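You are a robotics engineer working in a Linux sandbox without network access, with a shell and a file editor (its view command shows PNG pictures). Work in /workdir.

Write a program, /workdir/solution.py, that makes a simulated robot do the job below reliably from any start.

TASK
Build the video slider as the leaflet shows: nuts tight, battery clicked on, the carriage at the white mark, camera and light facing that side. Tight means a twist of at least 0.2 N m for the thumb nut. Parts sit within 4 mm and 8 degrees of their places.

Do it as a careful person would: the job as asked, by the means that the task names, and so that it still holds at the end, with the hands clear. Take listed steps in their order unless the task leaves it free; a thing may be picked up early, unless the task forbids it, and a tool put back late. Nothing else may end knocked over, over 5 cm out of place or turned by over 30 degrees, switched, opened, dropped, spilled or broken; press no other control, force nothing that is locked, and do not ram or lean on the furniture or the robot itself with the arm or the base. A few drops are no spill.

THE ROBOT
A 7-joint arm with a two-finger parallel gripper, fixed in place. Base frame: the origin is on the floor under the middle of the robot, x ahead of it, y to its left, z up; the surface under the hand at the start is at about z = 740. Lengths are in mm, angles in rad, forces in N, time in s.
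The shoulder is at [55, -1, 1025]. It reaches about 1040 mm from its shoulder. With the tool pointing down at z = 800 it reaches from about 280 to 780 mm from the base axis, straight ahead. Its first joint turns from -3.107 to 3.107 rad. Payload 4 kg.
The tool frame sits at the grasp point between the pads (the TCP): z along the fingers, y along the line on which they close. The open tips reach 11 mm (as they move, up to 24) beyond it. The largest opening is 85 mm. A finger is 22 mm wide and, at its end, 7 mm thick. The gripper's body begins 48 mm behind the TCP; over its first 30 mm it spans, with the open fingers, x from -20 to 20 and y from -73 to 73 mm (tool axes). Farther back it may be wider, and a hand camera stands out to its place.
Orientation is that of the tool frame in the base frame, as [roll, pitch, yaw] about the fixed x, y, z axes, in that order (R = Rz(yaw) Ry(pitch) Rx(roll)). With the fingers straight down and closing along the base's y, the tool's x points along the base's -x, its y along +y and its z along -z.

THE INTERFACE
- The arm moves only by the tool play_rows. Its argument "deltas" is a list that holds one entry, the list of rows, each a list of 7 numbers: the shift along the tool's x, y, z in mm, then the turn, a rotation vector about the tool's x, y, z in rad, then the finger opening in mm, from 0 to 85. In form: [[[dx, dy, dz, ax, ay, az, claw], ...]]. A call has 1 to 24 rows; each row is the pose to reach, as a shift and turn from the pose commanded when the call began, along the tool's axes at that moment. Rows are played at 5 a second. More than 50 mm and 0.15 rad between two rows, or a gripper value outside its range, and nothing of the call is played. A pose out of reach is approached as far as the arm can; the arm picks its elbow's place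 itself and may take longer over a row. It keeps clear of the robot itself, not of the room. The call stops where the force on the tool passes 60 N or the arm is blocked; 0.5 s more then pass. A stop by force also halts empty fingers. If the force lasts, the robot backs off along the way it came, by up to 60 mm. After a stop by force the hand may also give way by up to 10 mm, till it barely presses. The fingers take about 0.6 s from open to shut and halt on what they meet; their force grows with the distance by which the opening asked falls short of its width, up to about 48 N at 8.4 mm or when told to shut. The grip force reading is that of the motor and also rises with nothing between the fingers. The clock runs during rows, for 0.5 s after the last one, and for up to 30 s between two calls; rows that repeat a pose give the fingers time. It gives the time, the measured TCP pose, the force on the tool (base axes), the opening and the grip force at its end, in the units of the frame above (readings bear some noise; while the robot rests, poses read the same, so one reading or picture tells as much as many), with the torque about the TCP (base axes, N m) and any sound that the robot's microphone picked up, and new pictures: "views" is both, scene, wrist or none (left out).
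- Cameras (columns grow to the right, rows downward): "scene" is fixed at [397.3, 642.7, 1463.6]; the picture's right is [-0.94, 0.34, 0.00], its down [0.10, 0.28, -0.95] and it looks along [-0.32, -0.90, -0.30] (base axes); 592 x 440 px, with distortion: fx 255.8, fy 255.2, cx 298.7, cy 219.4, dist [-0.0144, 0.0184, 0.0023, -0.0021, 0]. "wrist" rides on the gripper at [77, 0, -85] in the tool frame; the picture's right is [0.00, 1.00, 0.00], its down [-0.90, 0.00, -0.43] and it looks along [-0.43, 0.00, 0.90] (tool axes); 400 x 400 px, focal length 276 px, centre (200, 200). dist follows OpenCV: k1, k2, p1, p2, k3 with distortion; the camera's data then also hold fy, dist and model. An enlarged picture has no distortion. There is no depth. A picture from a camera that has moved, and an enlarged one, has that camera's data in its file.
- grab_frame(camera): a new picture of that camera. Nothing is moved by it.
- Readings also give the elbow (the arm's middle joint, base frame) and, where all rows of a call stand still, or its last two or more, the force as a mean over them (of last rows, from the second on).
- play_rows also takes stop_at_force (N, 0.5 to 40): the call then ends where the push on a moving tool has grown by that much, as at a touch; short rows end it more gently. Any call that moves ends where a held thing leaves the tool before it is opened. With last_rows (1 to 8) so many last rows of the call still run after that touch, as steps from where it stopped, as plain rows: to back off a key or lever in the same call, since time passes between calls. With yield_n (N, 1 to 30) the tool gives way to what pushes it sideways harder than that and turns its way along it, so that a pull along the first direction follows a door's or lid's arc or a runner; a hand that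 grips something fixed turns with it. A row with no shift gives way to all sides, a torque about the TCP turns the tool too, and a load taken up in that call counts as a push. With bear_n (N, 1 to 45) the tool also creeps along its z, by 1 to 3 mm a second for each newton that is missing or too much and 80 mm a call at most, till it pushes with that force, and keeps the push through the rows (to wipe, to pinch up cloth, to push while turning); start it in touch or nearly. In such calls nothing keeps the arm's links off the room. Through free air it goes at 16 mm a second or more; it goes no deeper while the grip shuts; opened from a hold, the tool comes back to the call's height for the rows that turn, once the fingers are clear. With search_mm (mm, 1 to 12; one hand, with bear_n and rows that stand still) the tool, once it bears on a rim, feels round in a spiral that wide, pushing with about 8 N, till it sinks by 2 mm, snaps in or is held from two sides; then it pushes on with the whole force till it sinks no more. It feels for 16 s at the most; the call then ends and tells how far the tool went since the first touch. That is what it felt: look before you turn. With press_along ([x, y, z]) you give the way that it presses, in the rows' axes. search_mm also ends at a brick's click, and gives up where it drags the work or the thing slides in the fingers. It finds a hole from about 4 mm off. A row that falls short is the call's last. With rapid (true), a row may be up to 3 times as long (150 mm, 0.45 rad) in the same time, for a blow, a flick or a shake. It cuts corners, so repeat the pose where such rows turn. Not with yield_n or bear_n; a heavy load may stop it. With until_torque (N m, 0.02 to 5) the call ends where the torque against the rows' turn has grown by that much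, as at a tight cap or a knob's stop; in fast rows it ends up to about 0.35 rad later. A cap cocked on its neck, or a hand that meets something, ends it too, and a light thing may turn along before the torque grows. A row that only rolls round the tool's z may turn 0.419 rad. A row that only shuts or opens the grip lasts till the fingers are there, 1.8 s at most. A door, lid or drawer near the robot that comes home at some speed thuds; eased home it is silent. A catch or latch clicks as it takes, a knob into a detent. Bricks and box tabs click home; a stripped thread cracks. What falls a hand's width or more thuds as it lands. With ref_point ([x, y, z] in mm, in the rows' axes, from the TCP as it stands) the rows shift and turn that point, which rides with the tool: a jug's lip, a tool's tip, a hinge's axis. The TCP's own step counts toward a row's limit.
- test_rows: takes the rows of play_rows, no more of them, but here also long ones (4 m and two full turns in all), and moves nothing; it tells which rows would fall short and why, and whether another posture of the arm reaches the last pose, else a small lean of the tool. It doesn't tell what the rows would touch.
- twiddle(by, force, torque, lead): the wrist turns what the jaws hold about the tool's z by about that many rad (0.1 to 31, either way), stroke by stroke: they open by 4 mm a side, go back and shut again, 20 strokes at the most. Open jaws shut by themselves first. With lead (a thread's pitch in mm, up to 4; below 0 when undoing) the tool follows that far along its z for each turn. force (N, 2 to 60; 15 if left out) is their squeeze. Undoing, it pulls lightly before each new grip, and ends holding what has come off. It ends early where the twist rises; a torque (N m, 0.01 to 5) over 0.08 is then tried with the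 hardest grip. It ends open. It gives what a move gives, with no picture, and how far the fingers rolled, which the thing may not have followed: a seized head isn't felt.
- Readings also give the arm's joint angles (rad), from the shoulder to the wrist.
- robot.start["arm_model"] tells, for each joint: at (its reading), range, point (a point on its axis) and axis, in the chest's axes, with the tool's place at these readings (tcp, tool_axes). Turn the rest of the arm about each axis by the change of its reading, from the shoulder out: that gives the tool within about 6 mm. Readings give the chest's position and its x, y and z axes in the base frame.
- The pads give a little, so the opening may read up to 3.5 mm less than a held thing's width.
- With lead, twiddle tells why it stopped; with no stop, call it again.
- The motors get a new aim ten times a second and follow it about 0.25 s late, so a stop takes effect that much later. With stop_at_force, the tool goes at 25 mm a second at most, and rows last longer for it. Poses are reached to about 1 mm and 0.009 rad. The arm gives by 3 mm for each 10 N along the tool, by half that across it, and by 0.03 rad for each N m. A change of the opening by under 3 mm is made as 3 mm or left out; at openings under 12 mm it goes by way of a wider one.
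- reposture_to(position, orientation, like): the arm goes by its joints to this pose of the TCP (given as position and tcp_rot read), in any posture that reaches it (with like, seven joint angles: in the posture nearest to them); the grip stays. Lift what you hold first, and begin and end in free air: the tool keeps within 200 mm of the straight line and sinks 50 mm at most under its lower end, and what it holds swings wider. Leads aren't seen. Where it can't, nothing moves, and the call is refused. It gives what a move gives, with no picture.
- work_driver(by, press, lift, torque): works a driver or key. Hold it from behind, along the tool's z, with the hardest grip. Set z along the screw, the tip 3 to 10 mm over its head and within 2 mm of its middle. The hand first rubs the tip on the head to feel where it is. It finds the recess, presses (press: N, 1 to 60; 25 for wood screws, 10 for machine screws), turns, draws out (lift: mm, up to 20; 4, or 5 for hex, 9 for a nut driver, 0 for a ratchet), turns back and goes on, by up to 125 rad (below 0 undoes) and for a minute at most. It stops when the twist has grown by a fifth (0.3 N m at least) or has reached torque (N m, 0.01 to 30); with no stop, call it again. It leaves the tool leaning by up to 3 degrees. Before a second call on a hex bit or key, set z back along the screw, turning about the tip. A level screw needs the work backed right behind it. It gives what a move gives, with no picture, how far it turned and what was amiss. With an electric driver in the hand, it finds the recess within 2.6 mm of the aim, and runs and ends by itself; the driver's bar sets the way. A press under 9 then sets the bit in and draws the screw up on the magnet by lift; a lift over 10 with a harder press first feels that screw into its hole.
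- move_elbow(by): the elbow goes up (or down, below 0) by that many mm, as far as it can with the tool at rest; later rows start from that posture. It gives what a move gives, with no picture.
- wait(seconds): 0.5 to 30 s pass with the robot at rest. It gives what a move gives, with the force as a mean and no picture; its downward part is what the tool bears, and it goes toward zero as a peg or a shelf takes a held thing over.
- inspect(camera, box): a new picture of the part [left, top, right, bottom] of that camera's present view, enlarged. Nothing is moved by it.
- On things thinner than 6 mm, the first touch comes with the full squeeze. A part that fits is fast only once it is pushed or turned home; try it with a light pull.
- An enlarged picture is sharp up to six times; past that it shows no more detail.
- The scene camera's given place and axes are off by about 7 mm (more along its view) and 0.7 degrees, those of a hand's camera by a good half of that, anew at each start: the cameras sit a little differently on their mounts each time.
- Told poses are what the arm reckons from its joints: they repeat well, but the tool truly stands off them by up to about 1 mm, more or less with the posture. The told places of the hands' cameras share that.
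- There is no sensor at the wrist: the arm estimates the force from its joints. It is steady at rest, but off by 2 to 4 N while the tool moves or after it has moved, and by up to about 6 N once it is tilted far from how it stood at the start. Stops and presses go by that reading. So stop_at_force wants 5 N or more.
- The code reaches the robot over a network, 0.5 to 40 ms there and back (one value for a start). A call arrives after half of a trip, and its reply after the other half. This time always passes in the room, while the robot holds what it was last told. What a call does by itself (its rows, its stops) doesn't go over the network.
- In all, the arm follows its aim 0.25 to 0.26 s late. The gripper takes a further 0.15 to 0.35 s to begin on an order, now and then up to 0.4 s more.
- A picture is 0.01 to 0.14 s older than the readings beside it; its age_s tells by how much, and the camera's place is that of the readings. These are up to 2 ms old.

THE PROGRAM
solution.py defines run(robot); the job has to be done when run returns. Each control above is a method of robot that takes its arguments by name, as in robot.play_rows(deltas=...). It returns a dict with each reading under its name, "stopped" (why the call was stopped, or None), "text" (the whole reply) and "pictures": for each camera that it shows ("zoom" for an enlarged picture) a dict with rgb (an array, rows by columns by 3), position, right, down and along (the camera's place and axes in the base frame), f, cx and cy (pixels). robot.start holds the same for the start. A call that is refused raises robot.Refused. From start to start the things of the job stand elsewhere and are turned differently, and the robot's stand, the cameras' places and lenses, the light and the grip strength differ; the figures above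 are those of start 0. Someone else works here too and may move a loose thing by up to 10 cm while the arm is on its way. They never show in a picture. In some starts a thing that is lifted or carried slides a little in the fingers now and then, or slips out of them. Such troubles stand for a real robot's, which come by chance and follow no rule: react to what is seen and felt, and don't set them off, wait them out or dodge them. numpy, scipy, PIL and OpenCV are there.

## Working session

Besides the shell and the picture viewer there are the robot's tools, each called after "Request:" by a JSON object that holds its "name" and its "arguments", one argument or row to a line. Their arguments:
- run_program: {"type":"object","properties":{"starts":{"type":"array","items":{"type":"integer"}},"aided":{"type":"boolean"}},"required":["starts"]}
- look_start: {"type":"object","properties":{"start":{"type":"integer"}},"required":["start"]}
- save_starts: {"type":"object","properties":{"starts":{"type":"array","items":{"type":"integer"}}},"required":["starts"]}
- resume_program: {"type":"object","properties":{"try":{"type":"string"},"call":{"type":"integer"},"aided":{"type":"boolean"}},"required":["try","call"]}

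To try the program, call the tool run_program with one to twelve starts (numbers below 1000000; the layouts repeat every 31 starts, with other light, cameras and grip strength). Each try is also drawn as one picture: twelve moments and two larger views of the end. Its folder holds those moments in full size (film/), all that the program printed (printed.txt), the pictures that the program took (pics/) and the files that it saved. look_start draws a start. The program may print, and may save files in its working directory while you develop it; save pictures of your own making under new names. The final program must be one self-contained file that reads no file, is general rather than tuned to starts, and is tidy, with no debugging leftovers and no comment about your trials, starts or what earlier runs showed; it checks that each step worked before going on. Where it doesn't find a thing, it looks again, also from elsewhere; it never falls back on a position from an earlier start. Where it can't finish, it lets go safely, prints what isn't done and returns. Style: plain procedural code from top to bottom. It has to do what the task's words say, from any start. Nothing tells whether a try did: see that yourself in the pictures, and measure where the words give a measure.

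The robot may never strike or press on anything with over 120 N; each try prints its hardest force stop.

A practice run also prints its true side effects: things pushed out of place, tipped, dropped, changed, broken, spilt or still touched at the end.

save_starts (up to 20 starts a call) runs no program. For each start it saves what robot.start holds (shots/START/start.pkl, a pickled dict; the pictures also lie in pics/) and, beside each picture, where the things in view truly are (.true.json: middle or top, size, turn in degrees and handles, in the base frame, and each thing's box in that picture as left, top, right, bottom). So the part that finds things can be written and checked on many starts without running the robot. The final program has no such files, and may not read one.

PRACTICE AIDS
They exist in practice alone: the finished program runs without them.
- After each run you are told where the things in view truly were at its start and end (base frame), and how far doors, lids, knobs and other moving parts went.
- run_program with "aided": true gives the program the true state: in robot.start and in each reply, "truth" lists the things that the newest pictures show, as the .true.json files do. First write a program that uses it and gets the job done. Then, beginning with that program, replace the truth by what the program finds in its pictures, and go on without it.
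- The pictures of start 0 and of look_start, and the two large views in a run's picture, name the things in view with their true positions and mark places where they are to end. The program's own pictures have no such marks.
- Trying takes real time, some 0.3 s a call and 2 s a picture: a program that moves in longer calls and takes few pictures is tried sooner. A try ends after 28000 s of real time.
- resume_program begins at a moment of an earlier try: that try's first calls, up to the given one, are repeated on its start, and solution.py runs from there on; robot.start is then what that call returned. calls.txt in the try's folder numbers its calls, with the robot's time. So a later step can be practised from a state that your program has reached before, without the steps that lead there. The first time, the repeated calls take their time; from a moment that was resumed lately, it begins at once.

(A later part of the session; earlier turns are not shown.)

```bash
cd /workdir && cat src/40_vision.py src/45_spot.py
```

```text
# ---------------------------------------------------------------- pictures

NOMINAL_MOUNT = pose((76.87, 0, -84.43), (-0.3489, -0.3489, 1.5425))
SLACK = 0.5  # how far the camera may be from its told place, anew in each picture


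def frame(tool, lens):
    """What the hand camera takes in with the tool at that pose: a picture without its pixels."""
    return SimpleNamespace(tool=tool, opening=state.opening, f=lens['f'], size=len(lens['rgb']), cache={},
                           centre=np.array([lens['cx'], lens['cy']]) - 0.5, load=None)


def develop(data):
    """A picture of the hand camera, with the tool's pose from both the reading and the camera's data."""
    told = pose(data['position'], Rotation.from_matrix(
        np.column_stack([data['right'], data['down'], data['along']])).as_rotvec())
    read = state.tool @ NOMINAL_MOUNT
    state.camera_gaps.append([*(read[:3, 3] - told[:3, 3]), *turn_of(read @ inv(told))])
    gap = np.mean(state.camera_gaps, axis=0)
    tool = moved(told, gap[:3], gap[3:]) @ inv(NOMINAL_MOUNT)
    tool[:3, 3] = (tool[:3, 3] + state.tool[:3, 3]) / 2
    smooth = cv2.GaussianBlur(np.asarray(data['rgb'], np.float32), (0, 0), 0.8)
    grain = max(1.0, float(np.median(norm(smooth[::4, 1:] - smooth[::4, :-1], axis=2))))
    picture = frame(tool, data)
    picture.smooth, picture.grain, picture.place = smooth, grain, state.tool[:3, 3]
    log_picture(picture)
    return picture


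def camera_of(picture):
    return picture.tool @ state.mount


def eye_of(picture):
    return camera_of(picture)[:3, 3]


def project(picture, points):
    local = apply(inv(camera_of(picture)), points)
    return local[..., :2] / np.maximum(local[..., 2:], 1) * picture.f + picture.centre


def pixel_size(picture, point):
    return norm(point - eye_of(picture)) / picture.f


def sample(image, pixels, smooth=cv2.INTER_NEAREST):
    if not pixels.size:
        return np.zeros(pixels.shape[:-1] + image.shape[2:], image.dtype)
    grid = np.clip(pixels, -9, 9999).astype(np.float32).reshape(len(pixels), -1, 2)
    return cv2.remap(image, grid, None, smooth).reshape(pixels.shape[:-1] + image.shape[2:])


def open_view(picture):
    """One where the picture shows the room, zero at the border, on the fingers and on a load in them."""
    if 'open' not in picture.cache:
        mask = np.zeros((picture.size, picture.size), np.uint8)
        mask[3:-3, 3:-3] = 1
        fingers = hand(picture.opening).fingers
        for solid in fingers.solids:
            corners = corners_of(solid)
            corners += 0.6 * np.sign(corners - corners.mean(axis=0))
            outline = cv2.convexHull(project(picture, apply(picture.tool, corners)).astype(np.int32))
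            cv2.fillConvexPoly(mask, outline, 0)
        if picture.load is not None:
            cv2.fillConvexPoly(mask, cv2.convexHull(project(picture, picture.load).astype(np.int32)), 0)
        picture.cache['open'] = mask
    return picture.cache['open']


def in_view(picture, points):
    return sample(open_view(picture), project(picture, points)) > 0


def colour_masks(picture):
    """For each pixel, one bit for each of the colours that it may have."""
    if 'colours' not in picture.cache:
        hue, saturation, value = cv2.split(cv2.cvtColor(picture.smooth / state.cast, cv2.COLOR_RGB2HSV))
        bright = np.percentile(value[::4, ::4], 85)
        vivid = saturation * value > 12
        masks = [vivid & ((hue - low) % 360 < high - low) & (saturation > {'wood': 0.1, 'orange': 0.5}.get(name, 0.22))
                 for name, (low, high) in HUES.items()]
        plain = (saturation < 0.22) | ~vivid
        masks += [plain, plain & (value < 0.72 * bright), plain & (value > 0.6 * bright)]
        glare = (picture.smooth[..., :2].min(axis=2) > 235) & (picture.smooth[..., 2] <= picture.smooth[..., 1])
        masks[COLOURS.index('gold')] |= glare
        picture.cache['colours'] = sum(mask.astype(np.uint16) << k for k, mask in enumerate(masks))
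    return picture.cache['colours']


def edge_field(picture, blur):
    """Edge directions as doubled angles, of length 127 on a clear edge, spread by that many pixels."""
    level = int(round(2 * np.log2(max(blur, 0.5))))
    if level not in picture.cache:
        blur = 2 ** (level / 2)
        image = picture.smooth if blur < 2 else cv2.GaussianBlur(picture.smooth, (0, 0), blur / 2 - 0.3)
        gx, gy = (cv2.Scharr(image, cv2.CV_32F, *d, scale=max(blur / 2, 1) / 32) for d in ((1, 0), (0, 1)))
        xx, yy, xy = (gx * gx).sum(axis=2), (gy * gy).sum(axis=2), (gx * gy).sum(axis=2)
        mask = open_view(picture).astype(np.float32)
        gain = mask / (xx + yy + (3 + 1.5 * picture.grain) ** 2)
        field = cv2.GaussianBlur(np.dstack([(xx - yy) * gain, 2 * xy * gain]), (0, 0), blur)
        picture.cache[level] = np.round(127 * np.dstack([field, mask])).astype(np.int8)
    return picture.cache[level]


def edge_mask(picture):
    if 'edges' not in picture.cache:
        picture.cache['edges'] = (norm(edge_field(picture, 1)[..., :2] / 127, axis=2) > 0.45).astype(np.uint8)
    return picture.cache['edges']


def doubled(picture, points, across):
    """The doubled angle, in the picture, of the direction across each edge."""
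    along = np.cross(across, unit(points - eye_of(picture)))
    u, v = unit(project(picture, points + along) - project(picture, points)).T
    return np.stack([v * v - u * u, -2 * u * v], axis=-1)


# ---------------------------------------------------------------- fitting a model to pictures

def unblocked(picture, points, blockers):
    """Which points show in the picture, with the blockers (body, pose) standing in the room."""
    free, eye = in_view(picture, points), eye_of(picture)
    for body, T in blockers:
        middle = apply(T, body.middle) - eye
        near = np.flatnonzero(free & (norm(np.cross(unit(points - eye), middle), axis=1) < body.radius))
        if len(near):
            free[near] = ~hidden(body.solids, apply(inv(T), points[near]), apply(inv(T), eye))
    return free


def visible_edges(body, T, picture, blockers=()):
    points, across, weight = contour(body, apply(inv(T), eye_of(picture)))
    points, across = apply(T, points), across @ T[:3, :3].T
    free = unblocked(picture, points, blockers)
    return points[free], across[free], weight[free], weight[free].sum() / max(weight.sum(), 1e-6)


def match_edges(picture, points, across, reach):
    """How far across each model edge the picture's nearest sharp edge lies, and how clear it is. Shadows are soft."""
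    size = pixel_size(picture, points.mean(axis=0))
    step = max(size / 2, reach / 20)
    count, wide = int(reach / step) + 1, max(int(round(5 * size / step)), 4)
    offsets = np.arange(-count - wide, count + wide + 1) * step
    along = np.cross(across, unit(points - eye_of(picture)))
    profile = sum(sample(picture.smooth, project(picture, (points + side * along)[:, None] + across[:, None]
                                                 * offsets[:, None]), cv2.INTER_CUBIC) for side in (-0.6, 0, 0.6)) / 3
    change = (profile[:, 2:] - profile[:, :-2])[:, wide - 2:2 - wide]
    slope = norm(change, axis=2)
    inner = slope[:, 1:-1]
    ramp = ((profile[:, 2 * wide:] - profile[:, :-2 * wide]) * unit(change[:, 1:-1])).sum(axis=2) / wide
    tops = (inner >= slope[:, 2:]) * (inner > slope[:, :-2]) * np.clip(4 - 5 * ramp / (inner + 1e-6), 0, 1)
    merit = tops * inner / (inner + 8 + 3 * picture.grain) * np.exp(-(offsets[wide:-wide] / reach) ** 2)
    rows, best = np.arange(len(points)), merit.argmax(axis=1)
    before, at, after = slope[rows, best], slope[rows, best + 1], slope[rows, best + 2]
    between = (before - after) / 2 / np.minimum(before - 2 * at + after, -1e-6)
    gap = offsets[best + wide] + step * np.clip(between, -1, 1)
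    return gap, tops[rows, best] * at ** 2 / (at ** 2 + (2 + 2 * picture.grain) ** 2)


def edge_terms(body, T, picture, reach, blockers=()):
    """Edge points, the directions across them, their gaps to the picture's edges, and robust weights."""
    points, across, weight, _ = visible_edges(body, T, picture, blockers)
    if not len(points):
        return points, across, weight, weight
    size = pixel_size(picture, points.mean(axis=0))
    reach = max(reach, 2 * size)
    gap, clear = match_edges(picture, points, across, reach)
    trust = min(0.3, 14 / weight.sum()) / (0.12 ** 2 + (0.4 * size) ** 2)
    return points, across, gap, trust * weight * clear / (1 + (gap / (0.4 * reach)) ** 2) ** 2


def fit(body, T, pictures, play, blockers=(), reaches=(3, 2, 1.5, 1, 0.7, 0.7), about=None):
    """The pose near T that fits the pictures best.

    play tells how far the pose may be off: three shifts and three turns in the frame `about`,
    which by default has the base's axes and lies in the middle of the body.
    """
    about = pose(apply(T, body.middle)) if about is None else about
    slack = SLACK if len(pictures) > 1 else 1e-3
    stiffness = np.diag(1 / np.square([*play, *[slack] * 3 * len(pictures)]))
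    change, start = np.zeros(len(stiffness)), inv(about) @ T
    for reach in reaches:
        normal, pull = stiffness.copy(), -stiffness @ change
        for k, picture in enumerate(pictures):
            index = np.r_[:6, 6 + 3 * k:9 + 3 * k]
            seen = moved(T, about[:3, :3] @ change[index[6:]])
            points, across, gap, weight = edge_terms(body, seen, picture, reach, blockers)
            across = across @ about[:3, :3]
            slopes = np.hstack([across, np.cross(apply(inv(about), points) - change[:3], across), across])
            normal[np.ix_(index, index)] += slopes.T @ (slopes * weight[:, None])
            pull[index] += slopes.T @ (weight * gap)
        change += np.linalg.solve(normal, pull)
        T = about @ pose(change[:3], change[3:6]) @ start
    return T


def fit_around(body, T, pictures, play, blockers, spread=2.2, about=None):
    """Fits from T and from poses round it, so that a neighbour's edge or a highlight does not catch the model."""
    starts = [T] + [moved(T, spread * bearing(a)) for a in spaced(0, TURN, TURN / 6)]
    if body.radius > LONG and play[5] > 0.01:
        starts += [T @ pose(side * spread * Y, end * spread / body.radius * Z) for side in SIDES for end in SIDES]
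    fits = [fit(body, U, pictures, play, blockers, np.geomspace(spread, 0.5, 5), about) for U in starts]
    return max(fits, key=lambda U: support(body, U, pictures, blockers).edges - 0.015 * norm((U - T)[:3, 3]))


def as_seen(body, T, pictures, blockers):
    """The pose for each of several pictures, shifted within the slack where they are sharp enough to show it."""
    return [fit(body, T, [picture], (SLACK,) * 3 + (1e-4,) * 3, blockers, (1.3, 0.7))
            if len(pictures) > 1 and pixel_size(picture, T[:3, 3]) < 0.7 else T for picture in pictures]


def support(body, T, pictures, blockers=()):
    """The shares of a model's visible edges and colours that the pictures bear out, and how much of it shows.

    Edges that run across most of the others count more.
    """
    edges, colours, shown = np.array([0, 1e-6]), np.array([0, 1e-6]), 0.0
    for picture, T in zip(pictures, as_seen(body, T, pictures, blockers)):
        points, across, weight, share = visible_edges(body, T, picture, blockers)
        if not len(points):
            continue
        near = max(0.4, max(1.1, 0.003 * picture.f) * pixel_size(picture, points.mean(axis=0)))
        gap, clear = match_edges(picture, points, across, 2 * near)
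        found = unit(sample(edge_field(picture, 1), project(picture, points + across * gap[:, None]))[:, :2] / 127)
        ways = doubled(picture, points, across)
        aligned = (found * ways).sum(axis=1) > 0.75
        weight = weight / (1.2 + ways @ (weight @ ways) / (weight.sum() + 1e-6))
        edges += weight @ (aligned * (abs(gap) < near) * np.minimum(1.5 * clear, 1)), weight.sum()
        shown += share
        eye = apply(inv(T), eye_of(picture))
        facing = (unit(eye - body.skin[:, :3]) * body.skin[:, 3:]).sum(axis=1)
        index = np.flatnonzero(facing > 0.2)[::len(facing) // 500 + 1]
        spots = apply(T, body.skin[index, :3])
        area = facing[index] * unblocked(picture, spots, blockers) * ~hidden(body.solids, body.skin[index, :3], eye)
        colours += area @ (sample(colour_masks(picture), project(picture, spots)) >> body.colours[index] & 1), area.sum()
    return SimpleNamespace(edges=edges[0] / edges[1], colours=colours[0] / colours[1], shown=shown)


def quality(body, T, pictures, blockers=()):
    """One number from 0 to 1 for how surely the body is there."""
    found = support(body, T, pictures, blockers)
    return found.edges * min(1, found.colours / 0.6) * min(1, found.shown / 0.15)


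# ---------------------------------------------------------------- searching for a model

def template(body, eye):
    """A few evenly spread edge points of a body, as seen from about the direction of the eye."""
    key = tuple(np.round(unit(eye - body.middle) * 8).astype(int))
    if key not in body.templates:
        points, across, weight = contour(body, body.middle + unit(np.array(key, float)) * 400)
        chosen = np.searchsorted(np.cumsum(weight), spaced(0, 1, 1 / 64) * weight.sum()) if len(points) else []
        body.templates[key] = points[chosen], across[chosen]
    return body.templates[key]


def scan(body, poses, shifts, pictures, blur):
    """Tries each pose at each shift. Gives the best score at each shift and the number of its pose."""
    total = np.zeros((len(poses), len(shifts)), np.float32)
    count = np.full_like(total, 16)
    for picture in pictures:
        camera, centre = camera_of(picture), shifts.mean(axis=0)
        field = edge_field(picture, blur / pixel_size(picture, poses[0][:3, 3] + centre))
        lens = np.array([[picture.f, 0, picture.centre[0]], [0, picture.f, picture.centre[1]], [0, 0, 1]])
        lens = lens @ camera[:3, :3].T
        spread = (lens @ (shifts - centre).T).astype(np.float32)
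        for k, T in enumerate(poses):
            points, across = template(body, (camera[:3, 3] - centre - T[:3, 3]) @ T[:3, :3])
            if not len(points):
                continue
            points = apply(T, points) + centre
            weights = np.zeros((len(points), 3, 2), np.float32)
            weights[:, :2, 0], weights[:, 2, 1] = doubled(picture, points, across @ T[:3, :3].T), 1
            u, v, depth = spread[:, :, None] + (lens @ (points - camera[:3, 3]).T).astype(np.float32)[:, None]
            depth = np.maximum(depth, 20)
            seen = cv2.remap(field, u / depth, v / depth, cv2.INTER_NEAREST).astype(np.float32)
            sums = seen.reshape(len(shifts), -1) @ weights.reshape(-1, 2) / 127
            total[k] += sums[:, 0]
            count[k] += sums[:, 1]
    scores = total / count
    return scores.max(axis=0), scores.argmax(axis=0)


def peaks(body, poses, shifts, pictures, step, apart, count):
    """The best few results of a scan, as (score, pose)."""
    scores, which = scan(body, poses, shifts, pictures, step / 2)
    found = []
    while len(found) < count and scores.max() > -1:
        best = scores.argmax()
        found.append((scores[best], moved(poses[which[best]], shifts[best])))
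        scores[norm(shifts - shifts[best], axis=1) < apart] = -1
    return found


def best_pictures(pictures, points, count):
    """The pictures that show most of the points, sharply and from different sides."""
    middle, chosen = points.mean(axis=0), []
    shares = np.array([in_view(p, points).mean() for p in pictures])
    merits = np.where(shares > 0.2, shares - [0.15 * pixel_size(p, middle) for p in pictures], -np.inf)
    sights = unit(np.array([eye_of(p) for p in pictures]) - middle)
    while len(chosen) < count and merits.max() > -np.inf:
        best = merits.argmax()
        chosen.append(pictures[best])
        merits -= np.maximum(0.25 - norm(sights - sights[best], axis=1), 0)
        merits[best] = -np.inf
    return chosen


def promising(body, middles, pictures):
    """Which places for the body's middle have its main colour and some edges about them."""
    colour = np.bincount(body.colours).argmax()
    votes = np.zeros(len(middles))
    for picture in pictures:
        span = 2 * int(min(np.sort(body.high - body.low)[1] / 2 + 2, 60) / pixel_size(picture, middles.mean(axis=0))) + 1
        pixels = project(picture, middles)
        tinted = cv2.dilate((colour_masks(picture) >> colour & 1).astype(np.uint8), np.ones((span // 3 + 1,) * 2))
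        edgy = cv2.dilate(edge_mask(picture), np.ones((span, span)))
        votes += sample(open_view(picture), pixels) * (sample(tinted & edgy, pixels) - 0.45)
    return votes > 0


def search(body, poses, places, step, pictures, keep, blockers=()):
    """The most likely few of the poses at the places, well apart from each other."""
    found, apart = [], min(max(4 * step, 0.7 * body.radius), 40)
    lift = np.mean([apply(T, body.middle) for T in poses], axis=0)
    for other, U in blockers:
        places = places[distance(other.solids, apply(inv(U), places + lift)) > 0]
    if not len(places):
        return []
    blocks = np.floor((places[:, :2] - places[:, :2].min(axis=0)) / (40 * step)) @ (1, 1000)
    for block in np.unique(blocks):
        shifts = places[blocks == block]
        ring = np.array([bearing(a) * (body.radius / 2 + 15 * step) for a in spaced(0, TURN, 0.7)])
        chosen = best_pictures(pictures, np.vstack([shifts[::len(shifts) // 9 + 1], shifts.mean(axis=0) + ring]) + lift, 3)
        shifts = shifts[promising(body, shifts + lift, chosen)]
        if len(shifts):
            found += peaks(body, poses, shifts, chosen, step, apart, min(keep, 4))
    result = []
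    for score, T in sorted(found, key=lambda entry: -entry[0]):
        if score > 0.12 and all(norm(apply(T, body.middle) - apply(U, body.middle)) > 0.7 * apart for U in result):
            result.append(T)
    return result[:keep]


# ---------------------------------------------------------------- spotting parts

SURE = 0.55


def patch(radius, step):
    """Level shifts that fill a circle."""
    line = np.arange(-(radius // step), radius // step + 1) * step
    shifts = np.array(np.meshgrid(line, line, [0.0])).reshape(3, -1).T
    return shifts[norm(shifts, axis=1) <= radius + step / 2]


def turned(kind, stance, step):
    """A stance in all its different turns about the upright through the part's middle."""
    up, middle = stance[2, :3], apply(stance, kind.body.middle) * (1, 1, 0)
    repeats = sum(up @ S[:3, :3] @ up > 0.999 for S in kind.alike)
    reach = norm((apply(stance, kind.body.cloud) - middle)[:, :2], axis=1).max()
    return [pose(turn=Z * a) @ pose(-middle) @ stance for a in spaced(0, TURN / repeats, min(1.3 * step / reach, 0.3))]


def resting(kind, level=BENCH):
    """The different ways in which a part can lie on a level surface."""
    ups = []
    for up in (Z, X, Y, -X, -Y, -Z):
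        steady = abs(up) @ (kind.body.high - kind.body.low) < 100
        if steady and not any(other @ S[:3, :3] @ up > 0.99 for other in ups for S in kind.alike):
            ups.append(up)
    return [pose(Z * (level - (kind.body.cloud @ up).min()), swing(up, Z) if up[2] > -1 else X * np.pi) for up in ups]


def righted(kind, T):
    """Of the poses that look like T, the most upright."""
    return max((T @ S for S in kind.alike), key=lambda U: round(U[2, 2], 6))


def play_of(kind, T):
    """A part that stands as usual is known to be level and at its height."""
    usual = any(abs(T[2, 3] - S[2, 3]) < 2 and T[2, :3] @ S[2, :3] > 0.995 for S in kind.stances)
    return kind.play if usual else LOOSE


def blockers_of(*apart):
    """The known things, but for those, as bodies with poses."""
    return [(t.body, t.T) for t in state.things if t.T is not None and not any(t is other for other in apart)]


def upper_half(body, T):
    points = apply(T, body.cloud[::3])
    return points[points[:, 2] >= np.median(points[:, 2])]


def overlaps(kind, T, blockers):
    """Whether the upper half of a part would be inside something else; if it stands as usual, also just over it."""
    body, middle = kind.body, apply(T, kind.body.middle)
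    rises = (0, 6) if play_of(kind, T) is LOOSE else (-12, -6, 0, 6)
    points = np.vstack([upper_half(body, T) + rise * Z for rise in rises])
    return any(distance(other.solids, apply(inv(U), points)).min() < -3 for other, U in blockers
               if norm(apply(U, other.middle) - middle) < body.radius + other.radius)


def coverage(body, T, pictures, blockers):
    """How much of a body the pictures take in; what shows from one place only counts less."""
    points, seen = upper_half(body, T)[::2], {}
    for picture in pictures:
        place = tuple(np.round(picture.place))
        seen[place] = seen.get(place, False) | unblocked(picture, points, blockers)
    return np.sqrt(np.minimum(np.sum(list(seen.values()), axis=0) / min(len(seen), 2), 1)).mean()


def settle(kind, T, pictures, blockers, play, reach, turns=()):
    """The best fit of a part within reach of a rough pose, or of other turns of it, as (quality, pose)."""
    body, step = kind.body, max(reach / 6, 1.0)
    middle = apply(T, body.middle) * (1, 1, 0)
    pictures = best_pictures(pictures, apply(T, body.cloud[::7]), 5) if len(pictures) > 5 else pictures
    poses = [pose(middle, Z * a * min(reach / body.radius, 0.3)) @ pose(-middle) @ T for a in np.linspace(-1, 1, 9)]
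    poses += [moved(U, middle) for U in turns]
    starts = [T] + [U for _, U in peaks(body, poses, patch(reach, step), pictures, step, 1.9 * step, 3)]
    fits = [fit(body, U, pictures, play, blockers, np.geomspace(1.5 * step, 0.6, 5)) for U in starts]
    found, T = max(((quality(body, U, pictures, blockers), U) for U in fits), key=first)
    if len(kind.alike) == 1 and len(turns):
        U = fit(body, T @ pose(turn=Z * np.pi), pictures, play, blockers)
        return max((found, T), (quality(body, U, pictures, blockers), U), key=first)
    return found, T


def spot(kind, stances, places, pictures, blockers, keep=6):
    """Where such a part may be, as (quality, pose), the best first. places(step) gives the places to try."""
    step = float(np.clip(kind.body.radius / 16, 3.5, 9))
    places, results = places(step), []
    for stance in stances:
        turns = turned(kind, stance, step)
        for T in search(kind.body, turns, places, step, pictures, keep, blockers):
            found, T = settle(kind, T, pictures, blockers, play_of(kind, T), 12, turns)
            if not overlaps(kind, T, blockers):
                results.append((found * coverage(kind.body, T, pictures, blockers), T))
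                if results[-1][0] > 0.75:
                    break
    return sorted(results, key=first, reverse=True)
```

```bash
cd /workdir && cat src/50_look.py
```

```text
# ---------------------------------------------------------------- looking

def viewfinder(tool):
    picture = frame(tool, state.lens)
    picture.load = apply(tool @ state.hold, state.held.body.cloud) if state.held else None
    return picture


def enlarged(left, top, side):
    box = [int(left), int(top), int(left) + int(side), int(top) + int(side)]
    return develop(state.robot.inspect(camera='wrist', box=box)['pictures']['zoom'])


def photograph(points=None, margin=0.0):
    """A picture of the hand camera; with points, enlarged until they and the margin just fill it."""
    if points is None:
        return develop(state.robot.grab_frame(camera='wrist')['pictures']['wrist'])
    view = frame(state.tool, state.lens)
    pixels = project(view, np.vstack([points + margin * s * axis for axis in (X, Y, Z) for s in SIDES]))
    low, high = np.clip([pixels.min(axis=0), pixels.max(axis=0)], 0, view.size)
    side = int(np.clip((high - low).max() + 8, view.size / 5, view.size))
    return enlarged(*np.clip((low + high - side) / 2, 0, view.size - side), side)


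def past_load(picture):
    """The same picture, with what the hand holds blanked out."""
    return SimpleNamespace(**{**vars(picture), 'load': viewfinder(picture.tool).load, 'cache': {}})


def aimed(target, side, span, twist):
    """The pose of the tool that shows the target clear of the fingers, from that side and distance."""
    T = tool_pose(target, swing(-Z, -side), twist) @ pose(turn=0.2 * Y)
    T[:3, 3] = target + side * span - T[:3, :3] @ state.mount[:3, 3]
    return T


def viewpoint(points, side, span, apart=()):
    """A free pose of the tool that shows the points, as nearly as may be from that side and distance."""
    target, others = points.mean(axis=0), blockers_of(state.held, *apart)
    points = points[::len(points) // 40 + 1]
    twist, inward = attitude(state.aim, state.roll)[6], -bearing(azimuth(target))
    options = []
    for lean in (0, 0.25, 0.5, 0.8, 1.2, -0.25):
        for stretch in (1, 1.35, 0.8):
            for other in (twist, *np.linspace(-2.4, 2.4, 13)):
                T = aimed(target, unit(side + lean * inward), span * stretch, other)
                options.append((strain(T) + abs(lean) + 1.5 * abs(stretch - 1) + 0.1 * abs(other - twist), T))

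    def drawbacks(T):
        seen = unblocked(viewfinder(T), points, others).mean()
        return 3 * (1 - seen) if room(T) > 25 and min(lowest(*item) for item in carried(T)) > BENCH + 80 else np.inf

    T = cheapest(options, drawbacks)[1]
    if T is None:
        raise Trouble('there is no place to look from')
    return T


def close_views(part, T, margin=25.0, turn=0.0):
    """Pictures of a part at that pose from two sides; of a long one, at each of its ends."""
    points, pictures = part.body.cloud, []
    if part.body.radius > LONG:
        regions = [(points[points[:, 0] * s > part.body.high[0] - 40], 0.55, yaw_of(T)) for s in SIDES]
    else:
        regions = [(points, 0.4, azimuth(T[:3, 3]) + TURN / 4)]
    for region, slant, angle in sorted(regions, key=lambda entry: norm(apply(T, entry[0][0]) - state.tool[:3, 3])):
        region, across = apply(T, region), bearing(angle + turn)
        span = 175 + 1.3 * norm(region - region.mean(axis=0), axis=1).max()
        nearer = np.sign((state.tool[:3, 3] - region.mean(axis=0)) @ across + 1e-6)
        for s in (nearer, -nearer):
            travel(viewpoint(region, unit(Z + slant * s * across), span, [part]))
            pictures.append(past_load(photograph(region, margin)))
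    return pictures


def wide_views():
    """The whole view, and its two halves beyond the fingers enlarged."""
    size = len(state.lens['rgb'])
    return [past_load(p) for p in (photograph(), enlarged(0, 0, 0.6 * size), enlarged(0.4 * size, 0, 0.6 * size))]


def look_around(place):
    """Pictures of the bench about a place, from three sides."""
    points, pictures = place * (1, 1, 0) + Z * BENCH + patch(120, 60), []
    for angle in azimuth(place) + np.array([1.2, np.pi, -1.2]):
        travel(viewpoint(points, unit(Z + 0.3 * bearing(angle)), 380, state.things))
        pictures += wide_views()
    return pictures


def sweep(twist):
    """Pictures of all the bench that the arm can reach."""
    pictures = []
    start = np.sign(wrap(azimuth(state.tool[:3, 3]) - state.ahead) + 1e-6)
    for k, angle in enumerate(state.ahead + start * np.linspace(1.05, -1.05, 15)):
        radius, lean = ((740, 0.27), (470, 0.0))[k % 2]
        place = state.shoulder * (1, 1, 0) + radius * bearing(angle) + Z * BENCH
        travel(aimed(place, unit(Z - lean * bearing(angle)), 420, twist))
        pictures += wide_views()
    return pictures


def whole_bench(step):
    """The places round the job that the arm can reach."""
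    places = patch(580, step) + state.centre * (1, 1, 0)
    out = (places - state.shoulder) * (1, 1, 0)
    return places[(norm(out, axis=1) < 980) & (out @ bearing(state.ahead) > 120)]


def near(place, radius):
    return lambda step: place * (1, 1, 0) + patch(radius, step)


# ---------------------------------------------------------------- finding

LEDGES = (12, 20, 40, 60)  # the tops of the base, the stand, the rods and the carriage


def thing(name, T=None):
    """A thing in the room. Once it is built in, it has a host and a seat in the host's frame."""
    return SimpleNamespace(name=name, kind=KINDS[name], body=KINDS[name].body, T=T, host=None, seat=None)


def shift(part, T):
    """Notes a new pose of a part, and takes along what is built onto it."""
    for other in state.things:
        if other.host is part:
            shift(other, T @ inv(part.T) @ other.T)
    part.T = T


def named(name):
    return [t for t in state.things if t.name == name]


def in_stand(T):
    foot = np.array([*T[:2, 3], BENCH + 10])
    return any(distance(t.body.solids, apply(inv(t.T), foot)) < 0 for t in named('stand') if t.T is not None)


def recognise(part, guess, pictures, others):
    """The pose about the guess that close pictures bear out best, as (quality, pose)."""
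    kind, results = part.kind, []
    starts = [guess] if play_of(kind, guess) is LOOSE else []
    if guess[2, 2] > 0.95 and guess[2, 3] < BENCH + 30:
        stances = kind.stances[:1] if in_stand(guess) else kind.stances
        starts += [pose((*guess[:2, 3], S[2, 3]), yaw_of(guess) * Z) for S in stances]
    for start in starts:
        play = play_of(kind, start)
        turns = turned(kind, start, 3.5) if part.body.radius < LONG and not part.host else ()
        found, T = settle(kind, start, pictures, others, play, 14, turns)
        if found < 0.8:
            T = fit_around(part.body, T, pictures, play, others)
            found = quality(part.body, T, pictures, others)
        results.append((found - 0.05 * (play is LOOSE), T))
    return max(results, key=first)


def examine(part, guess):
    """Looks closely whether the part is about there. If so, notes its pose and gives the pictures."""
    others, guess = blockers_of(part, state.held), righted(part.kind, guess)
    pictures = close_views(part, guess)
    found, T = recognise(part, guess, pictures, others)
    if 0.4 < found < 0.68:
        pictures += close_views(part, T, turn=1.2)
        found, T = recognise(part, T, pictures, others)
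    log_fit('examine', part, found, T, pictures, others, len(pictures))
    elsewhere = part.T is None or norm(T[:3, 3] - part.T[:3, 3]) > 20
    if found < SURE + 0.08 * elsewhere or elsewhere and found < 0.8 and overlaps(part.kind, T, others):
        return []
    shift(part, T)
    return pictures


def guesses(part):
    """Where a part may be: where it was, near there on the bench or on top of something, then anywhere."""
    def spotted(stances, places, pictures):
        found = spot(part.kind, stances, places, pictures, blockers_of(part, state.held))
        log('spotted', part.name, [(round(q, 2), T[:3, 3].round(), T[2, :3].round(1)) for q, T in found[:4]])
        return [T for q, T in found[:3] if q > 0.3]

    tumbled = resting(part.kind)[1:] if part.kind.grips else []
    if part.T is not None:
        yield part.T
        place = apply(part.T, part.body.middle)
        pictures = look_around(place)
        if part.host:
            yield from spotted([moved(part.T, -place * (1, 1, 0))], near(place, 120), pictures)
            return
        yield from spotted(part.kind.stances + tumbled, near(place, 170), pictures)
        if part.kind.grips:
            yield from spotted([T for h in LEDGES for T in resting(part.kind, BENCH + h)], near(place, 90), pictures)
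    for twist in (TURN / 4, -TURN / 4):
        pictures = sweep(twist)
        yield from spotted(part.kind.stances, whole_bench, pictures)
        yield from spotted(tumbled, whole_bench, pictures)


def locate(part):
    for guess in guesses(part):
        pictures = examine(part, guess)
        if pictures:
            return pictures
    raise Trouble(f'the {part.name} cannot be found')


def calibrate(carriage):
    """Finds how the hand camera sits on its mount, and its colour cast, from views of the carriage."""
    body, T = carriage.body, carriage.T
    middle, sightings, greys = apply(T, body.middle), [], []
    way = 1 if state.roll > 0 else -1
    for twist, span, angle, slant in ((2.3, 300, 0, 0), (1.4, 280, 2.6, 0.4), (0.5, 380, 0.6, 0.3),
                                      (-0.4, 280, 2.8, 0.35), (-1.3, 300, -0.7, 0.35), (-2.2, 280, 3.8, 0.3)):
        poses = [aimed(middle, unit(Z + share * slant * bearing(azimuth(middle) + way * angle)), span, way * twist)
                 for share in (1, 0.5, 0)]
        travel(next((U for U in poses if strain(U) < 2), poses[-1]))
        picture = photograph(apply(T, body.cloud), 20)
        found, U = settle(carriage.kind, T, [picture], (), (15, 15, 10, 0.03, 0.03, 0.2), 24)
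        log_fit('calibrate', carriage, found, U, [picture], ())
        if found > SURE:
            sightings.append((picture, inv(camera_of(picture)) @ U))
        pixels = picture.smooth[::5, ::5].reshape(-1, 3)
        greys.append(pixels[(pixels.min(axis=1) > np.maximum(0.7 * pixels.max(axis=1), 60)) & (pixels.max(axis=1) < 240)])
    if len(sightings) < 4:
        return False
    stiffness = np.diag(1 / np.square([20, 20, 0.3, 0.002, 0.002, 0.3, 4, 4, 6, 0.01, 0.01, 0.01]))
    change = np.zeros(12)
    for _ in range(3):
        normal, pull = stiffness.copy(), -stiffness @ change
        for picture, sighting in sightings:
            camera = camera_of(picture)
            seen, across, gap, weight = edge_terms(body, camera @ sighting, picture, 0.7)
            points = apply(T @ inv(camera @ sighting), seen)
            slopes = np.hstack([across, np.cross(points - middle - change[:3], across), -across @ camera[:3, :3],
                                -np.cross(points - camera[:3, 3], across) @ camera[:3, :3]])
            normal += slopes.T @ (slopes * weight[:, None])
            pull += slopes.T @ (weight * (gap + ((seen - points) * across).sum(axis=1)))
        change += np.linalg.solve(normal, pull)
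        T = pose(middle + change[:3], change[3:6]) @ pose(-middle) @ carriage.T
        state.mount = NOMINAL_MOUNT @ pose(change[6:9], change[9:])
    carriage.T = T
    state.cast = np.median(np.sqrt(3) * unit(np.vstack(greys)), axis=0).astype(np.float32)
    log('mount', change[6:9], change[9:] * 1000, 'cast', state.cast)
    return True


def find_carriage():
    """Looks round for the blue carriage, which is easy to tell even before the camera is calibrated."""
    kind, first_look = KINDS['carriage'], azimuth(state.tool[:3, 3])
    for angle in first_look + np.array([0, 0.5, -0.5, 1, -1, 0.25, -0.25, 0.75, -0.75, 1.5, -1.5]):
        place = state.shoulder * (1, 1, 0) + 500 * bearing(angle) + Z * BENCH
        travel(aimed(place, Z, 440, np.clip(state.roll, -2.3, 2.3)))
        pictures = [photograph()]
        turns = turned(kind, kind.stances[0], 7)
        for T in search(kind.body, turns, near(place, 280)(7), 7, pictures, 2):
            found, T = settle(kind, T, pictures, (), (20, 20, 10, 0.03, 0.03, 0.3), 16, turns)
            carriage = thing('carriage', pose((*T[:2, 3], BENCH), Z * yaw_of(T)))
            log_fit('first', carriage, found, T, pictures, ())
            if found > SURE and coverage(kind.body, T, pictures, ()) > 0.9 and calibrate(carriage):
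                return carriage
    raise Trouble('the carriage cannot be found')


def find_leaflets(pictures):
    """Leaflets lean along the back of the bench, one of them behind the base. The hand has to keep clear of them."""
    kind, leaflets = KINDS['leaflet'], []
    turns = [pose(Z * (BENCH + 2), Z * (state.ahead - TURN / 4 + a)) @ pose(turn=1.05 * X) for a in spaced(-1, 1, 0.05)]
    middles = [state.centre + 120 * bearing(state.ahead)]
    for middle in middles:
        rough = search(kind.body, turns, near(middle, 160)(9), 9, pictures, 6)
        found, T = max([(0, None)] + [settle(kind, T, pictures, blockers_of(), LEANING, 12) for T in rough], key=first)
        log('leaflet', found, T if T is None else T[:3, 3].round())
        if found > (0.8 if leaflets else SURE):
            middles += [] if leaflets else [T[:3, 3] + 640 * s * T[:3, 0] for s in SIDES]
            leaflets.append(thing('leaflet', T))
    return leaflets


def pick_out(part, pictures):
    """Notes where a part shows in pictures of the whole bench. In doubt it is looked at closely."""
    stands = [t for t in named('stand') if t.T is not None and part.name in ('post', 'filter')]
    for places in [near(t.T[:3, 3], 80) for t in stands] + [whole_bench]:
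        found = spot(part.kind, part.kind.stances, places, pictures, blockers_of(), 8)
        log('survey', part.name, [(round(q, 2), T[:3, 3].round()) for q, T in found[:3]])
        if found and found[0][0] > 0.65 and part.body.radius < LONG:
            part.T = found[0][1]
        if part.T is not None or any(examine(part, T) for q, T in found[:3] if q > 0.3):
            return


def survey():
    """Finds all the things of the job."""
    state.things.clear()
    state.things.append(find_carriage())
    state.centre = state.things[0].T[:3, 3]
    state.ahead = azimuth(state.centre)
    pictures = sweep(np.copysign(TURN / 4, state.roll))
    log_fit('overview', state.things[0], 0, state.things[0].T, pictures, ())
    for name, kind in list(KINDS.items())[1:]:
        for _ in range(kind.count):
            part = thing(name)
            pick_out(part, pictures)
            state.things.append(part)
            if name == 'base':
                if part.T is None:
                    locate(part)
                state.centre = part.T[:3, 3]
                state.things += find_leaflets(pictures)
    feet = np.vstack([apply(T, body.cloud)[:, :2] for body, T in blockers_of()])
    state.work_area = cv2.convexHull(feet.astype(np.float32))[:, 0]
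```

```bash
cd /workdir && cat src/60_handle.py
```

```text
# ---------------------------------------------------------------- choosing a grip

SKEWS = [lean * X + twist * Z for lean in (0, 0.12, -0.12, 0.25, -0.25) for twist in (0, 0.25, -0.25)]


def ways_to_hold(kind):
    """Poses of the tool in a part's frame, as (cost, grip, pose)."""
    for g in kind.grips:
        upright = X if g.across[2] else Z
        for angle in np.arange(48) * TURN / 48:
            z = np.cos(angle) * upright + np.sin(angle) * np.cross(g.across, upright)
            for y in (g.across, -g.across):
                for rank, depth in enumerate(g.depths):
                    T = pose(g.middle + z * (depth - tip_of(g.width)))
                    T[:3, :3] = np.column_stack([np.cross(y, z), y, z])
                    yield g.cost + 0.3 * rank, g, T


def crowding(T, width, opening, others):
    """How tight it is for the hand to open and shut at that pose; endless where it would touch."""
    cost = 0.0
    for shape in (hand(width), hand(opening)):
        for body, least, wanted in ((shape.pads, 1.0, 3.5), (shape.rest, 2.0, 9.0)):
            gap = min(gap_to(body, T, others), lowest(body, T) - BENCH)
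            cost += np.inf if gap < least else 0.6 * (max(wanted - gap, 0) / (wanted - least)) ** 2
    return cost


def clutter(places, pictures):
    """For places on the bench, how far the pictures agree that something unknown lies there."""
    votes, views, others = np.zeros(len(places)), np.full(len(places), 0.3), blockers_of(state.held)
    for picture in pictures:
        seen, pixels = unblocked(picture, places, others), project(picture, places)
        tinted = sample(colour_masks(picture), pixels) >> COLOURS.index('grey') & 1 == 0
        votes += seen & (tinted | (sample(edge_mask(picture), pixels) > 0))
        views += seen
    return votes / views


def plan_grip(part, targets=None, lift=20, steepest=1.15, pictures=(), skews=SKEWS[:1]):
    """The best way to take a part from where it lies, and on to one of the targets if there are any; else None.

    A skew is a turn of the tool off the part's faces, which the shutting fingers take out of it.
    """
    others = blockers_of(part)
    sources = np.array([part.T @ S for S in part.kind.alike])

    def ends(poses, hold, limit, lift):
        tools = poses @ hold
        tilts = np.arccos(np.clip(-tools[:, 2, 2], -1, 1))
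        usable = (tilts < limit) & (abs(tools[:, 2, 1]) < 0.55)
        return [(max(strain(T), strain(moved(T, lift * Z))) + 1.5 * tilt ** 2 + 6 * T[2, 1] ** 2, U)
                for U, T, tilt in zip(poses[usable], tools[usable], tilts[usable])]

    def taking(way, source, spare):
        T, width, cloud = source @ way.approach, way.grip.width, part.body.cloud
        if (distance(hand(width).rest.solids, apply(inv(way.hold), cloud)).min() < -0.5
                or distance(hand(width + spare).pads.solids, apply(inv(way.approach), cloud)).min() < 1.5):
            return np.inf
        tips = apply(T, hand(width + spare).pads.cloud) * (1, 1, 0) + Z * BENCH
        return crowding(T, width, width + spare, others) + 2 * clutter(tips, pictures).mean()

    def tightness(way):
        width = way.grip.width
        takes = [(c + extra, (U, spare)) for c, U in way.takes for spare, extra in ((15, 0), (8, 0.4))]
        cost, way.take = cheapest(takes, lambda take: taking(way, *take))
        if cost == np.inf or not targets:
            return cost - way.ease
        more, way.target = cheapest(way.puts, lambda U: crowding(U @ way.hold, width, width + 7, others))
        return cost + more - way.ease

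    options = []
    for cost, g, hold in ways_to_hold(part.kind):
        puts = ends(np.array(targets), hold, steepest, lift) if targets else [(0.0, None)]
        for skew in skews if puts else ():
            approach = hold @ pose(tip_of(g.width) * Z, skew) @ pose(-tip_of(g.width) * Z)
            takes = ends(sources, approach, 1.15, 25)
            if takes:
                ease = min(takes, key=first)[0] + min(puts, key=first)[0]
                way = SimpleNamespace(grip=g, hold=hold, approach=approach, takes=takes, puts=puts, ease=ease)
                options.append((cost + ease + 3 * norm(skew), way))
    way = cheapest(options, tightness)[1]
    log_plan(part, way, pictures)
    return way


# ---------------------------------------------------------------- taking a part

# How a part may lie off its known pose in the fingers: (doubt, reach, play), with z pointing down.
# Once it is lifted it may have slid down between the pads, rolled between them or, less likely, moved any way.
FRESH_GRIP = ((0.0, 1.0, (0.8, 0.6, 0.15, 0.004, 0.008, 0.004)), (0.05, 2.5, (1.5, 0.6, 0.15, 0.004, 0.008, 0.004)),
              (0.3, 6.0, (4.0, 0.6, 2.0, 0.006, 0.15, 0.006)))
LIFTED = ((0.0, 1.0, (0.1, 0.15, 0.5, 0.002, 0.005, 0.002)), (0.1, 4.0, (0.05, 0.15, 5.0, 0.002, 0.003, 0.002)),
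          (0.15, 9.0, (0.05, 0.15, 8.0, 0.002, 0.003, 0.002)), (0.15, 3.0, (0.3, 0.15, 0.5, 0.002, 0.005, 0.2)),
          (0.22, 2.5, (2.0, 0.15, 2.0, 0.004, 0.1, 0.004)), (0.25, 6.0, (4.0, 0.15, 4.0, 0.004, 0.15, 0.05)))


def refit(part):
    """Checks from close by that a part is still there, and notes its pose."""
    pictures, others = [past_load(photograph(apply(part.T, part.body.cloud), 8))], blockers_of(part)
    T = fit_around(part.body, part.T, pictures, (1, 1, 0.2, 0.002, 0.002, 0.5 / part.body.radius), others, 1.5)
    found = support(part.body, T, pictures, others)
    log_fit('refit', part, found.edges, T, pictures, others, found.shown, (inv(part.T) @ T)[:3, 3])
    if found.shown > 0.1 and (found.edges < 0.35 or found.colours < 0.25):
        raise Trouble(f'the {part.name} is no longer where it was')
    if part.body.radius < LONG:
        shift(part, T)


def squared(hold, g):
    """A part's pose in the tool frame, once the pads have centred it and lie flat on it."""
    middle, across = apply(hold, g.middle), hold[:3, :3] @ g.across
    return pose(middle * (1, 0, 1), swing(across, Y * np.sign(across[1]))) @ pose(-middle) @ hold


def gripping():
    return state.opening > max(state.held.width - 4, 0.6)


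def check_grip():
    if not gripping():
        raise Trouble(f'the {state.held.name} has slipped out')


def take(part, way):
    """Grips a part and lifts it clear of whatever it stands in."""
    g, (source, spare) = way.grip, way.take
    shift(part, source)
    above = source @ way.approach
    rise = apply(source, part.body.cloud)[:, 2].max() + 9 - lowest(hand(g.width + spare).pads, above)
    set_claw(g.width + spare)
    travel(within_reach(moved(above, rise * Z)))
    refit(part)
    if glide(part.T @ way.approach, stop_at_force=9)['stopped']:
        glide(within_reach(moved(state.aim, rise * Z)))
        raise Trouble(f'the fingers met something at the {part.name}')
    trim()
    set_claw(g.width - part.kind.squeeze)
    log('grip', part.name, 'opening', state.opening, 'width', g.width)
    if not g.width - 4.5 < state.opening < g.width + 2.5 or state.opening < 0.6:
        set_claw(g.width + spare)
        glide(within_reach(moved(state.aim, rise * Z)))
        raise Trouble(f'the fingers missed the {part.name}')
    state.held, state.hold, part.width, part.grip = part, squared(inv(state.tool) @ part.T, g), g.width, g
    look_at_hold(FRESH_GRIP)
    part.depth = next((h for h in range(0, 60, 4) if gap_to(part.body, moved(part.T, h * Z), blockers_of(part)) > 2), 15)
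    glide(within_reach(moved(state.aim, max(part.depth + 6, 24) * Z)), 40, 0)
    check_grip()


def measure_hold(picture, cases=LIFTED):
    """Notes how the part sits in the fingers."""
    part, others = state.held, blockers_of(state.held)
    if part.body.radius > LONG:
        return
    down = unit(-picture.tool[2, :3] * (1, 0, 1))
    about = picture.tool @ pose(apply(state.hold, part.grip.middle), swing(Z, down))
    results = []
    for doubt, reach, play in cases:
        T = fit(part.body, picture.tool @ state.hold, [picture], play, others, np.geomspace(reach, 0.4, 9), about)
        results.append((support(part.body, T, [picture], others).edges - doubt, T))
    log_hold(picture, results)
    state.hold = inv(picture.tool) @ max(results, key=first)[1]


def look_at_hold(cases=LIFTED):
    measure_hold(photograph(apply(state.tool @ state.hold, state.held.body.cloud), 9), cases)


# ---------------------------------------------------------------- setting a part down

def over(target, height):
    """The pose of the tool that holds the part that high over its target."""
    return moved(target, height * Z) @ inv(state.hold)


def height_over(target):
    return (state.tool @ state.hold)[2, 3] - target[2, 3]


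def let_go(spare=7.0):
    """Eases off the push, opens the fingers a little and draws them up."""
    part = state.held
    glide(moved(state.aim, max(state.tool[2, 3] - state.aim[2, 3] - 0.7, 0) * Z), 30)
    part.T, state.held = state.tool @ state.hold, None
    set_claw(max(part.width + spare, 12))
    rise = apply(part.T, part.body.cloud)[:, 2].max() + 10 - lowest(hand(state.opening).pads, state.tool)
    glide(within_reach(moved(state.aim, rise * Z)), 50, 0)


def sight_seat(host, seat, entry):
    """Measures the held part and its host in the same picture. Gives the seat's pose, or None if it is gone."""
    part, mouth = state.held, (host.T @ seat)[:3, 3] + entry * Z
    about = apply(host.T, host.body.cloud)
    about = about[norm(about - mouth, axis=1) < 55]
    picture = photograph(np.vstack([about, apply(state.tool @ state.hold, part.body.cloud)]), 4)
    measure_hold(picture)
    others = blockers_of(host, part) + [(part.body, picture.tool @ state.hold)]
    T = fit_around(host.body, host.T, [picture], (1, 1, 0.1, 0.001, 0.001, 0.001), others, about=pose(mouth))
    found = support(host.body, T, [picture], others)
    log_fit('host', host, found.edges, T, [picture], others, found.shown, apply(T @ inv(host.T), mouth) - mouth)
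    if found.shown > 0.05 and found.edges > 0.5:
        return T @ seat
    return host.T @ seat if found.shown < 0.1 else None


def push_home(target):
    """Pushes a push fit on, step by step, until it is at its seat or the push is firm."""
    for _ in range(24):
        push = glide(moved(state.aim, -3 * Z), 20)['wrist_force'][2]
        log_miss('forced', target)
        if push > 40 or push > 18 and height_over(target) < 1 or height_over(target) < -3 or not gripping():
            return


def lower(target, entry, rings=((0.9, 5, 2),)):
    """Lowers the held part into its seat, and tells whether it went in.

    Where it lands on the rim, it is lifted and tried a little aside, on rings (radius, tries, stride).
    """
    aside = [radius * bearing(k * stride * TURN / count) for radius, count, stride in rings for k in range(count)]
    for offset in [0 * X] + aside:
        goal = moved(target, offset)
        glide(over(goal, entry + 2.5), 50, 2)
        trim()
        log_miss('above', goal)
        glide(over(goal, entry - 4.5), 12, stop_at_force=12)
        log_miss('landed', goal)
        before = entry
        while before > 2 and height_over(target) < before - 1.2 and gripping():
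            before = height_over(target)
            glide(over(goal, -3), 35, stop_at_force=14)
            log_miss('pushed', goal)
        if state.held.kind.stiff and height_over(target) < entry - 5:
            push_home(goal)
        check_grip()
        if height_over(target) < np.clip(entry - 5, min(2, 0.55 * entry), 9):
            return True
        glide(over(goal, max(entry, height_over(target)) + 2.5), 30, 0)
        look_at_hold()
    return False


def set_in(host, seat, turn, entry):
    """Takes the held part to its seat on the host. turn is the one of its like poses that it goes in with."""
    rings = ((0.9, 5, 2), (1.8, 11, 3))
    for attempt in range(3):
        if attempt:
            locate(host)
        travel(within_reach(over(host.T @ seat @ turn, entry + 20)))
        check_grip()
        target = sight_seat(host, seat, entry)
        if target is None and attempt:
            target = host.T @ seat
        if target is not None and lower(target @ turn, entry, rings[:attempt + 1]):
            return let_go()
    raise Trouble(f'the {state.held.name} does not go in')


def free_spots(count=3, cell=4.0):
    """The roomiest places on the bench among the things of the job, within easy reach."""
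    middle = state.shoulder * (1, 1, 0) + 480 * bearing(state.ahead) + BENCH * Z
    line = np.arange(-220, 220, cell)
    places = middle + np.array(np.meshgrid(line, line, [0.0])).reshape(3, -1).T
    free = np.zeros((len(line), len(line)), np.uint8)
    cv2.fillConvexPoly(free, np.round((state.work_area - places[0, :2]) / cell).astype(np.int32), 1)
    taken = clutter(places, look_around(middle)) > 0.45
    for body, T in blockers_of(state.held):
        outline = cv2.convexHull(np.round((apply(T, body.cloud) - places[0])[:, :2] / cell).astype(np.int32))
        cv2.fillConvexPoly(free, outline, 0)
    space = cell * cv2.distanceTransform(np.pad(free & ~taken.reshape(free.shape), 1), cv2.DIST_L2, 5)[1:-1, 1:-1]
    merit = np.minimum(space.ravel(), 80) - 0.1 * abs(norm((places - state.shoulder)[:, :2], axis=1) - 500)
    spots = []
    for _ in range(count):
        spots.append(places[merit.argmax()])
        log('spot', spots[-1], space.ravel()[merit.argmax()])
        merit[norm(places - spots[-1], axis=1) < 30] = -np.inf
    return spots


def poses_on_bench(part, stances):
    return [pose(spot * (1, 1, 0), angle * Z) @ pose(-apply(stance, part.body.middle) * (1, 1, 0)) @ stance
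            for spot in free_spots() for stance in stances for angle in state.ahead + np.arange(12) * TURN / 12]


def set_down(target):
    travel(within_reach(over(target, 20)))
    check_grip()
    look_at_hold()
    glide(over(target, -1.5), 25, stop_at_force=14)
    let_go()


def stage(part, pictures, skews=SKEWS[:1]):
    """Stands a part on a free spot of the bench; one that is upside down is first laid on its side."""
    if not plan_grip(part, skews=skews):
        return False
    spots = poses_on_bench(part, resting(part.kind))
    for wanted in ([T for T in spots if T[2, 2] > 0.9], [T for T in spots if abs(T[2, 2]) < 0.1]):
        way = plan_grip(part, wanted, 20, 1.15, pictures, skews) if wanted else None
        if way:
            take(part, way)
            set_down(way.target)
            return True
    return False


def loose_near(body, T, apart):
    """The loose parts that are within a hand's breadth of a body, the nearest first."""
    loose = [t for t in state.things if t.kind.grips and t.host is None and t.T is not None and t is not apart]
    gaps = [(distance(body.solids, apply(inv(T) @ t.T, t.body.middle)), t) for t in loose if t.body.radius < LONG]
    return [t for gap, t in sorted(gaps, key=first) if gap < 130]


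def make_way(part, target):
    """Moves those loose parts aside that the hand could not get at once the part is at its target."""
    for other in loose_near(part.body, target, part):
        lying = part.T
        part.T = moved(target, 4 * unit((other.T - target)[:3, 3] * (1, 1, 0)) + 4 * Z)
        hemmed_in = not plan_grip(other)
        part.T = lying
        if hemmed_in and other.kind.play is FLAT:
            stage(other, locate(other))


def fetch(part, targets, lift):
    """Takes a part so that it can go to one of the targets, and gives that target.

    A part that lies too far off or on its side is first stood on a free spot, and so is one that is in its way.
    The filter is too thin to stand: if it lies flat, it goes in with the hand level.
    """
    for _ in range(4):
        pictures = locate(part)
        way = plan_grip(part, targets, lift, 1.6 if part.name == 'filter' else 0.6, pictures)
        if way:
            take(part, way)
            return way.target
        neighbours = [t for t in loose_near(part.body, part.T, part) if t.kind.play is FLAT]
        if not (stage(part, pictures) or stage(part, pictures, SKEWS) or any(stage(t, locate(t)) for t in neighbours)):
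            break
    raise Trouble(f'the {part.name} cannot be gripped')
```

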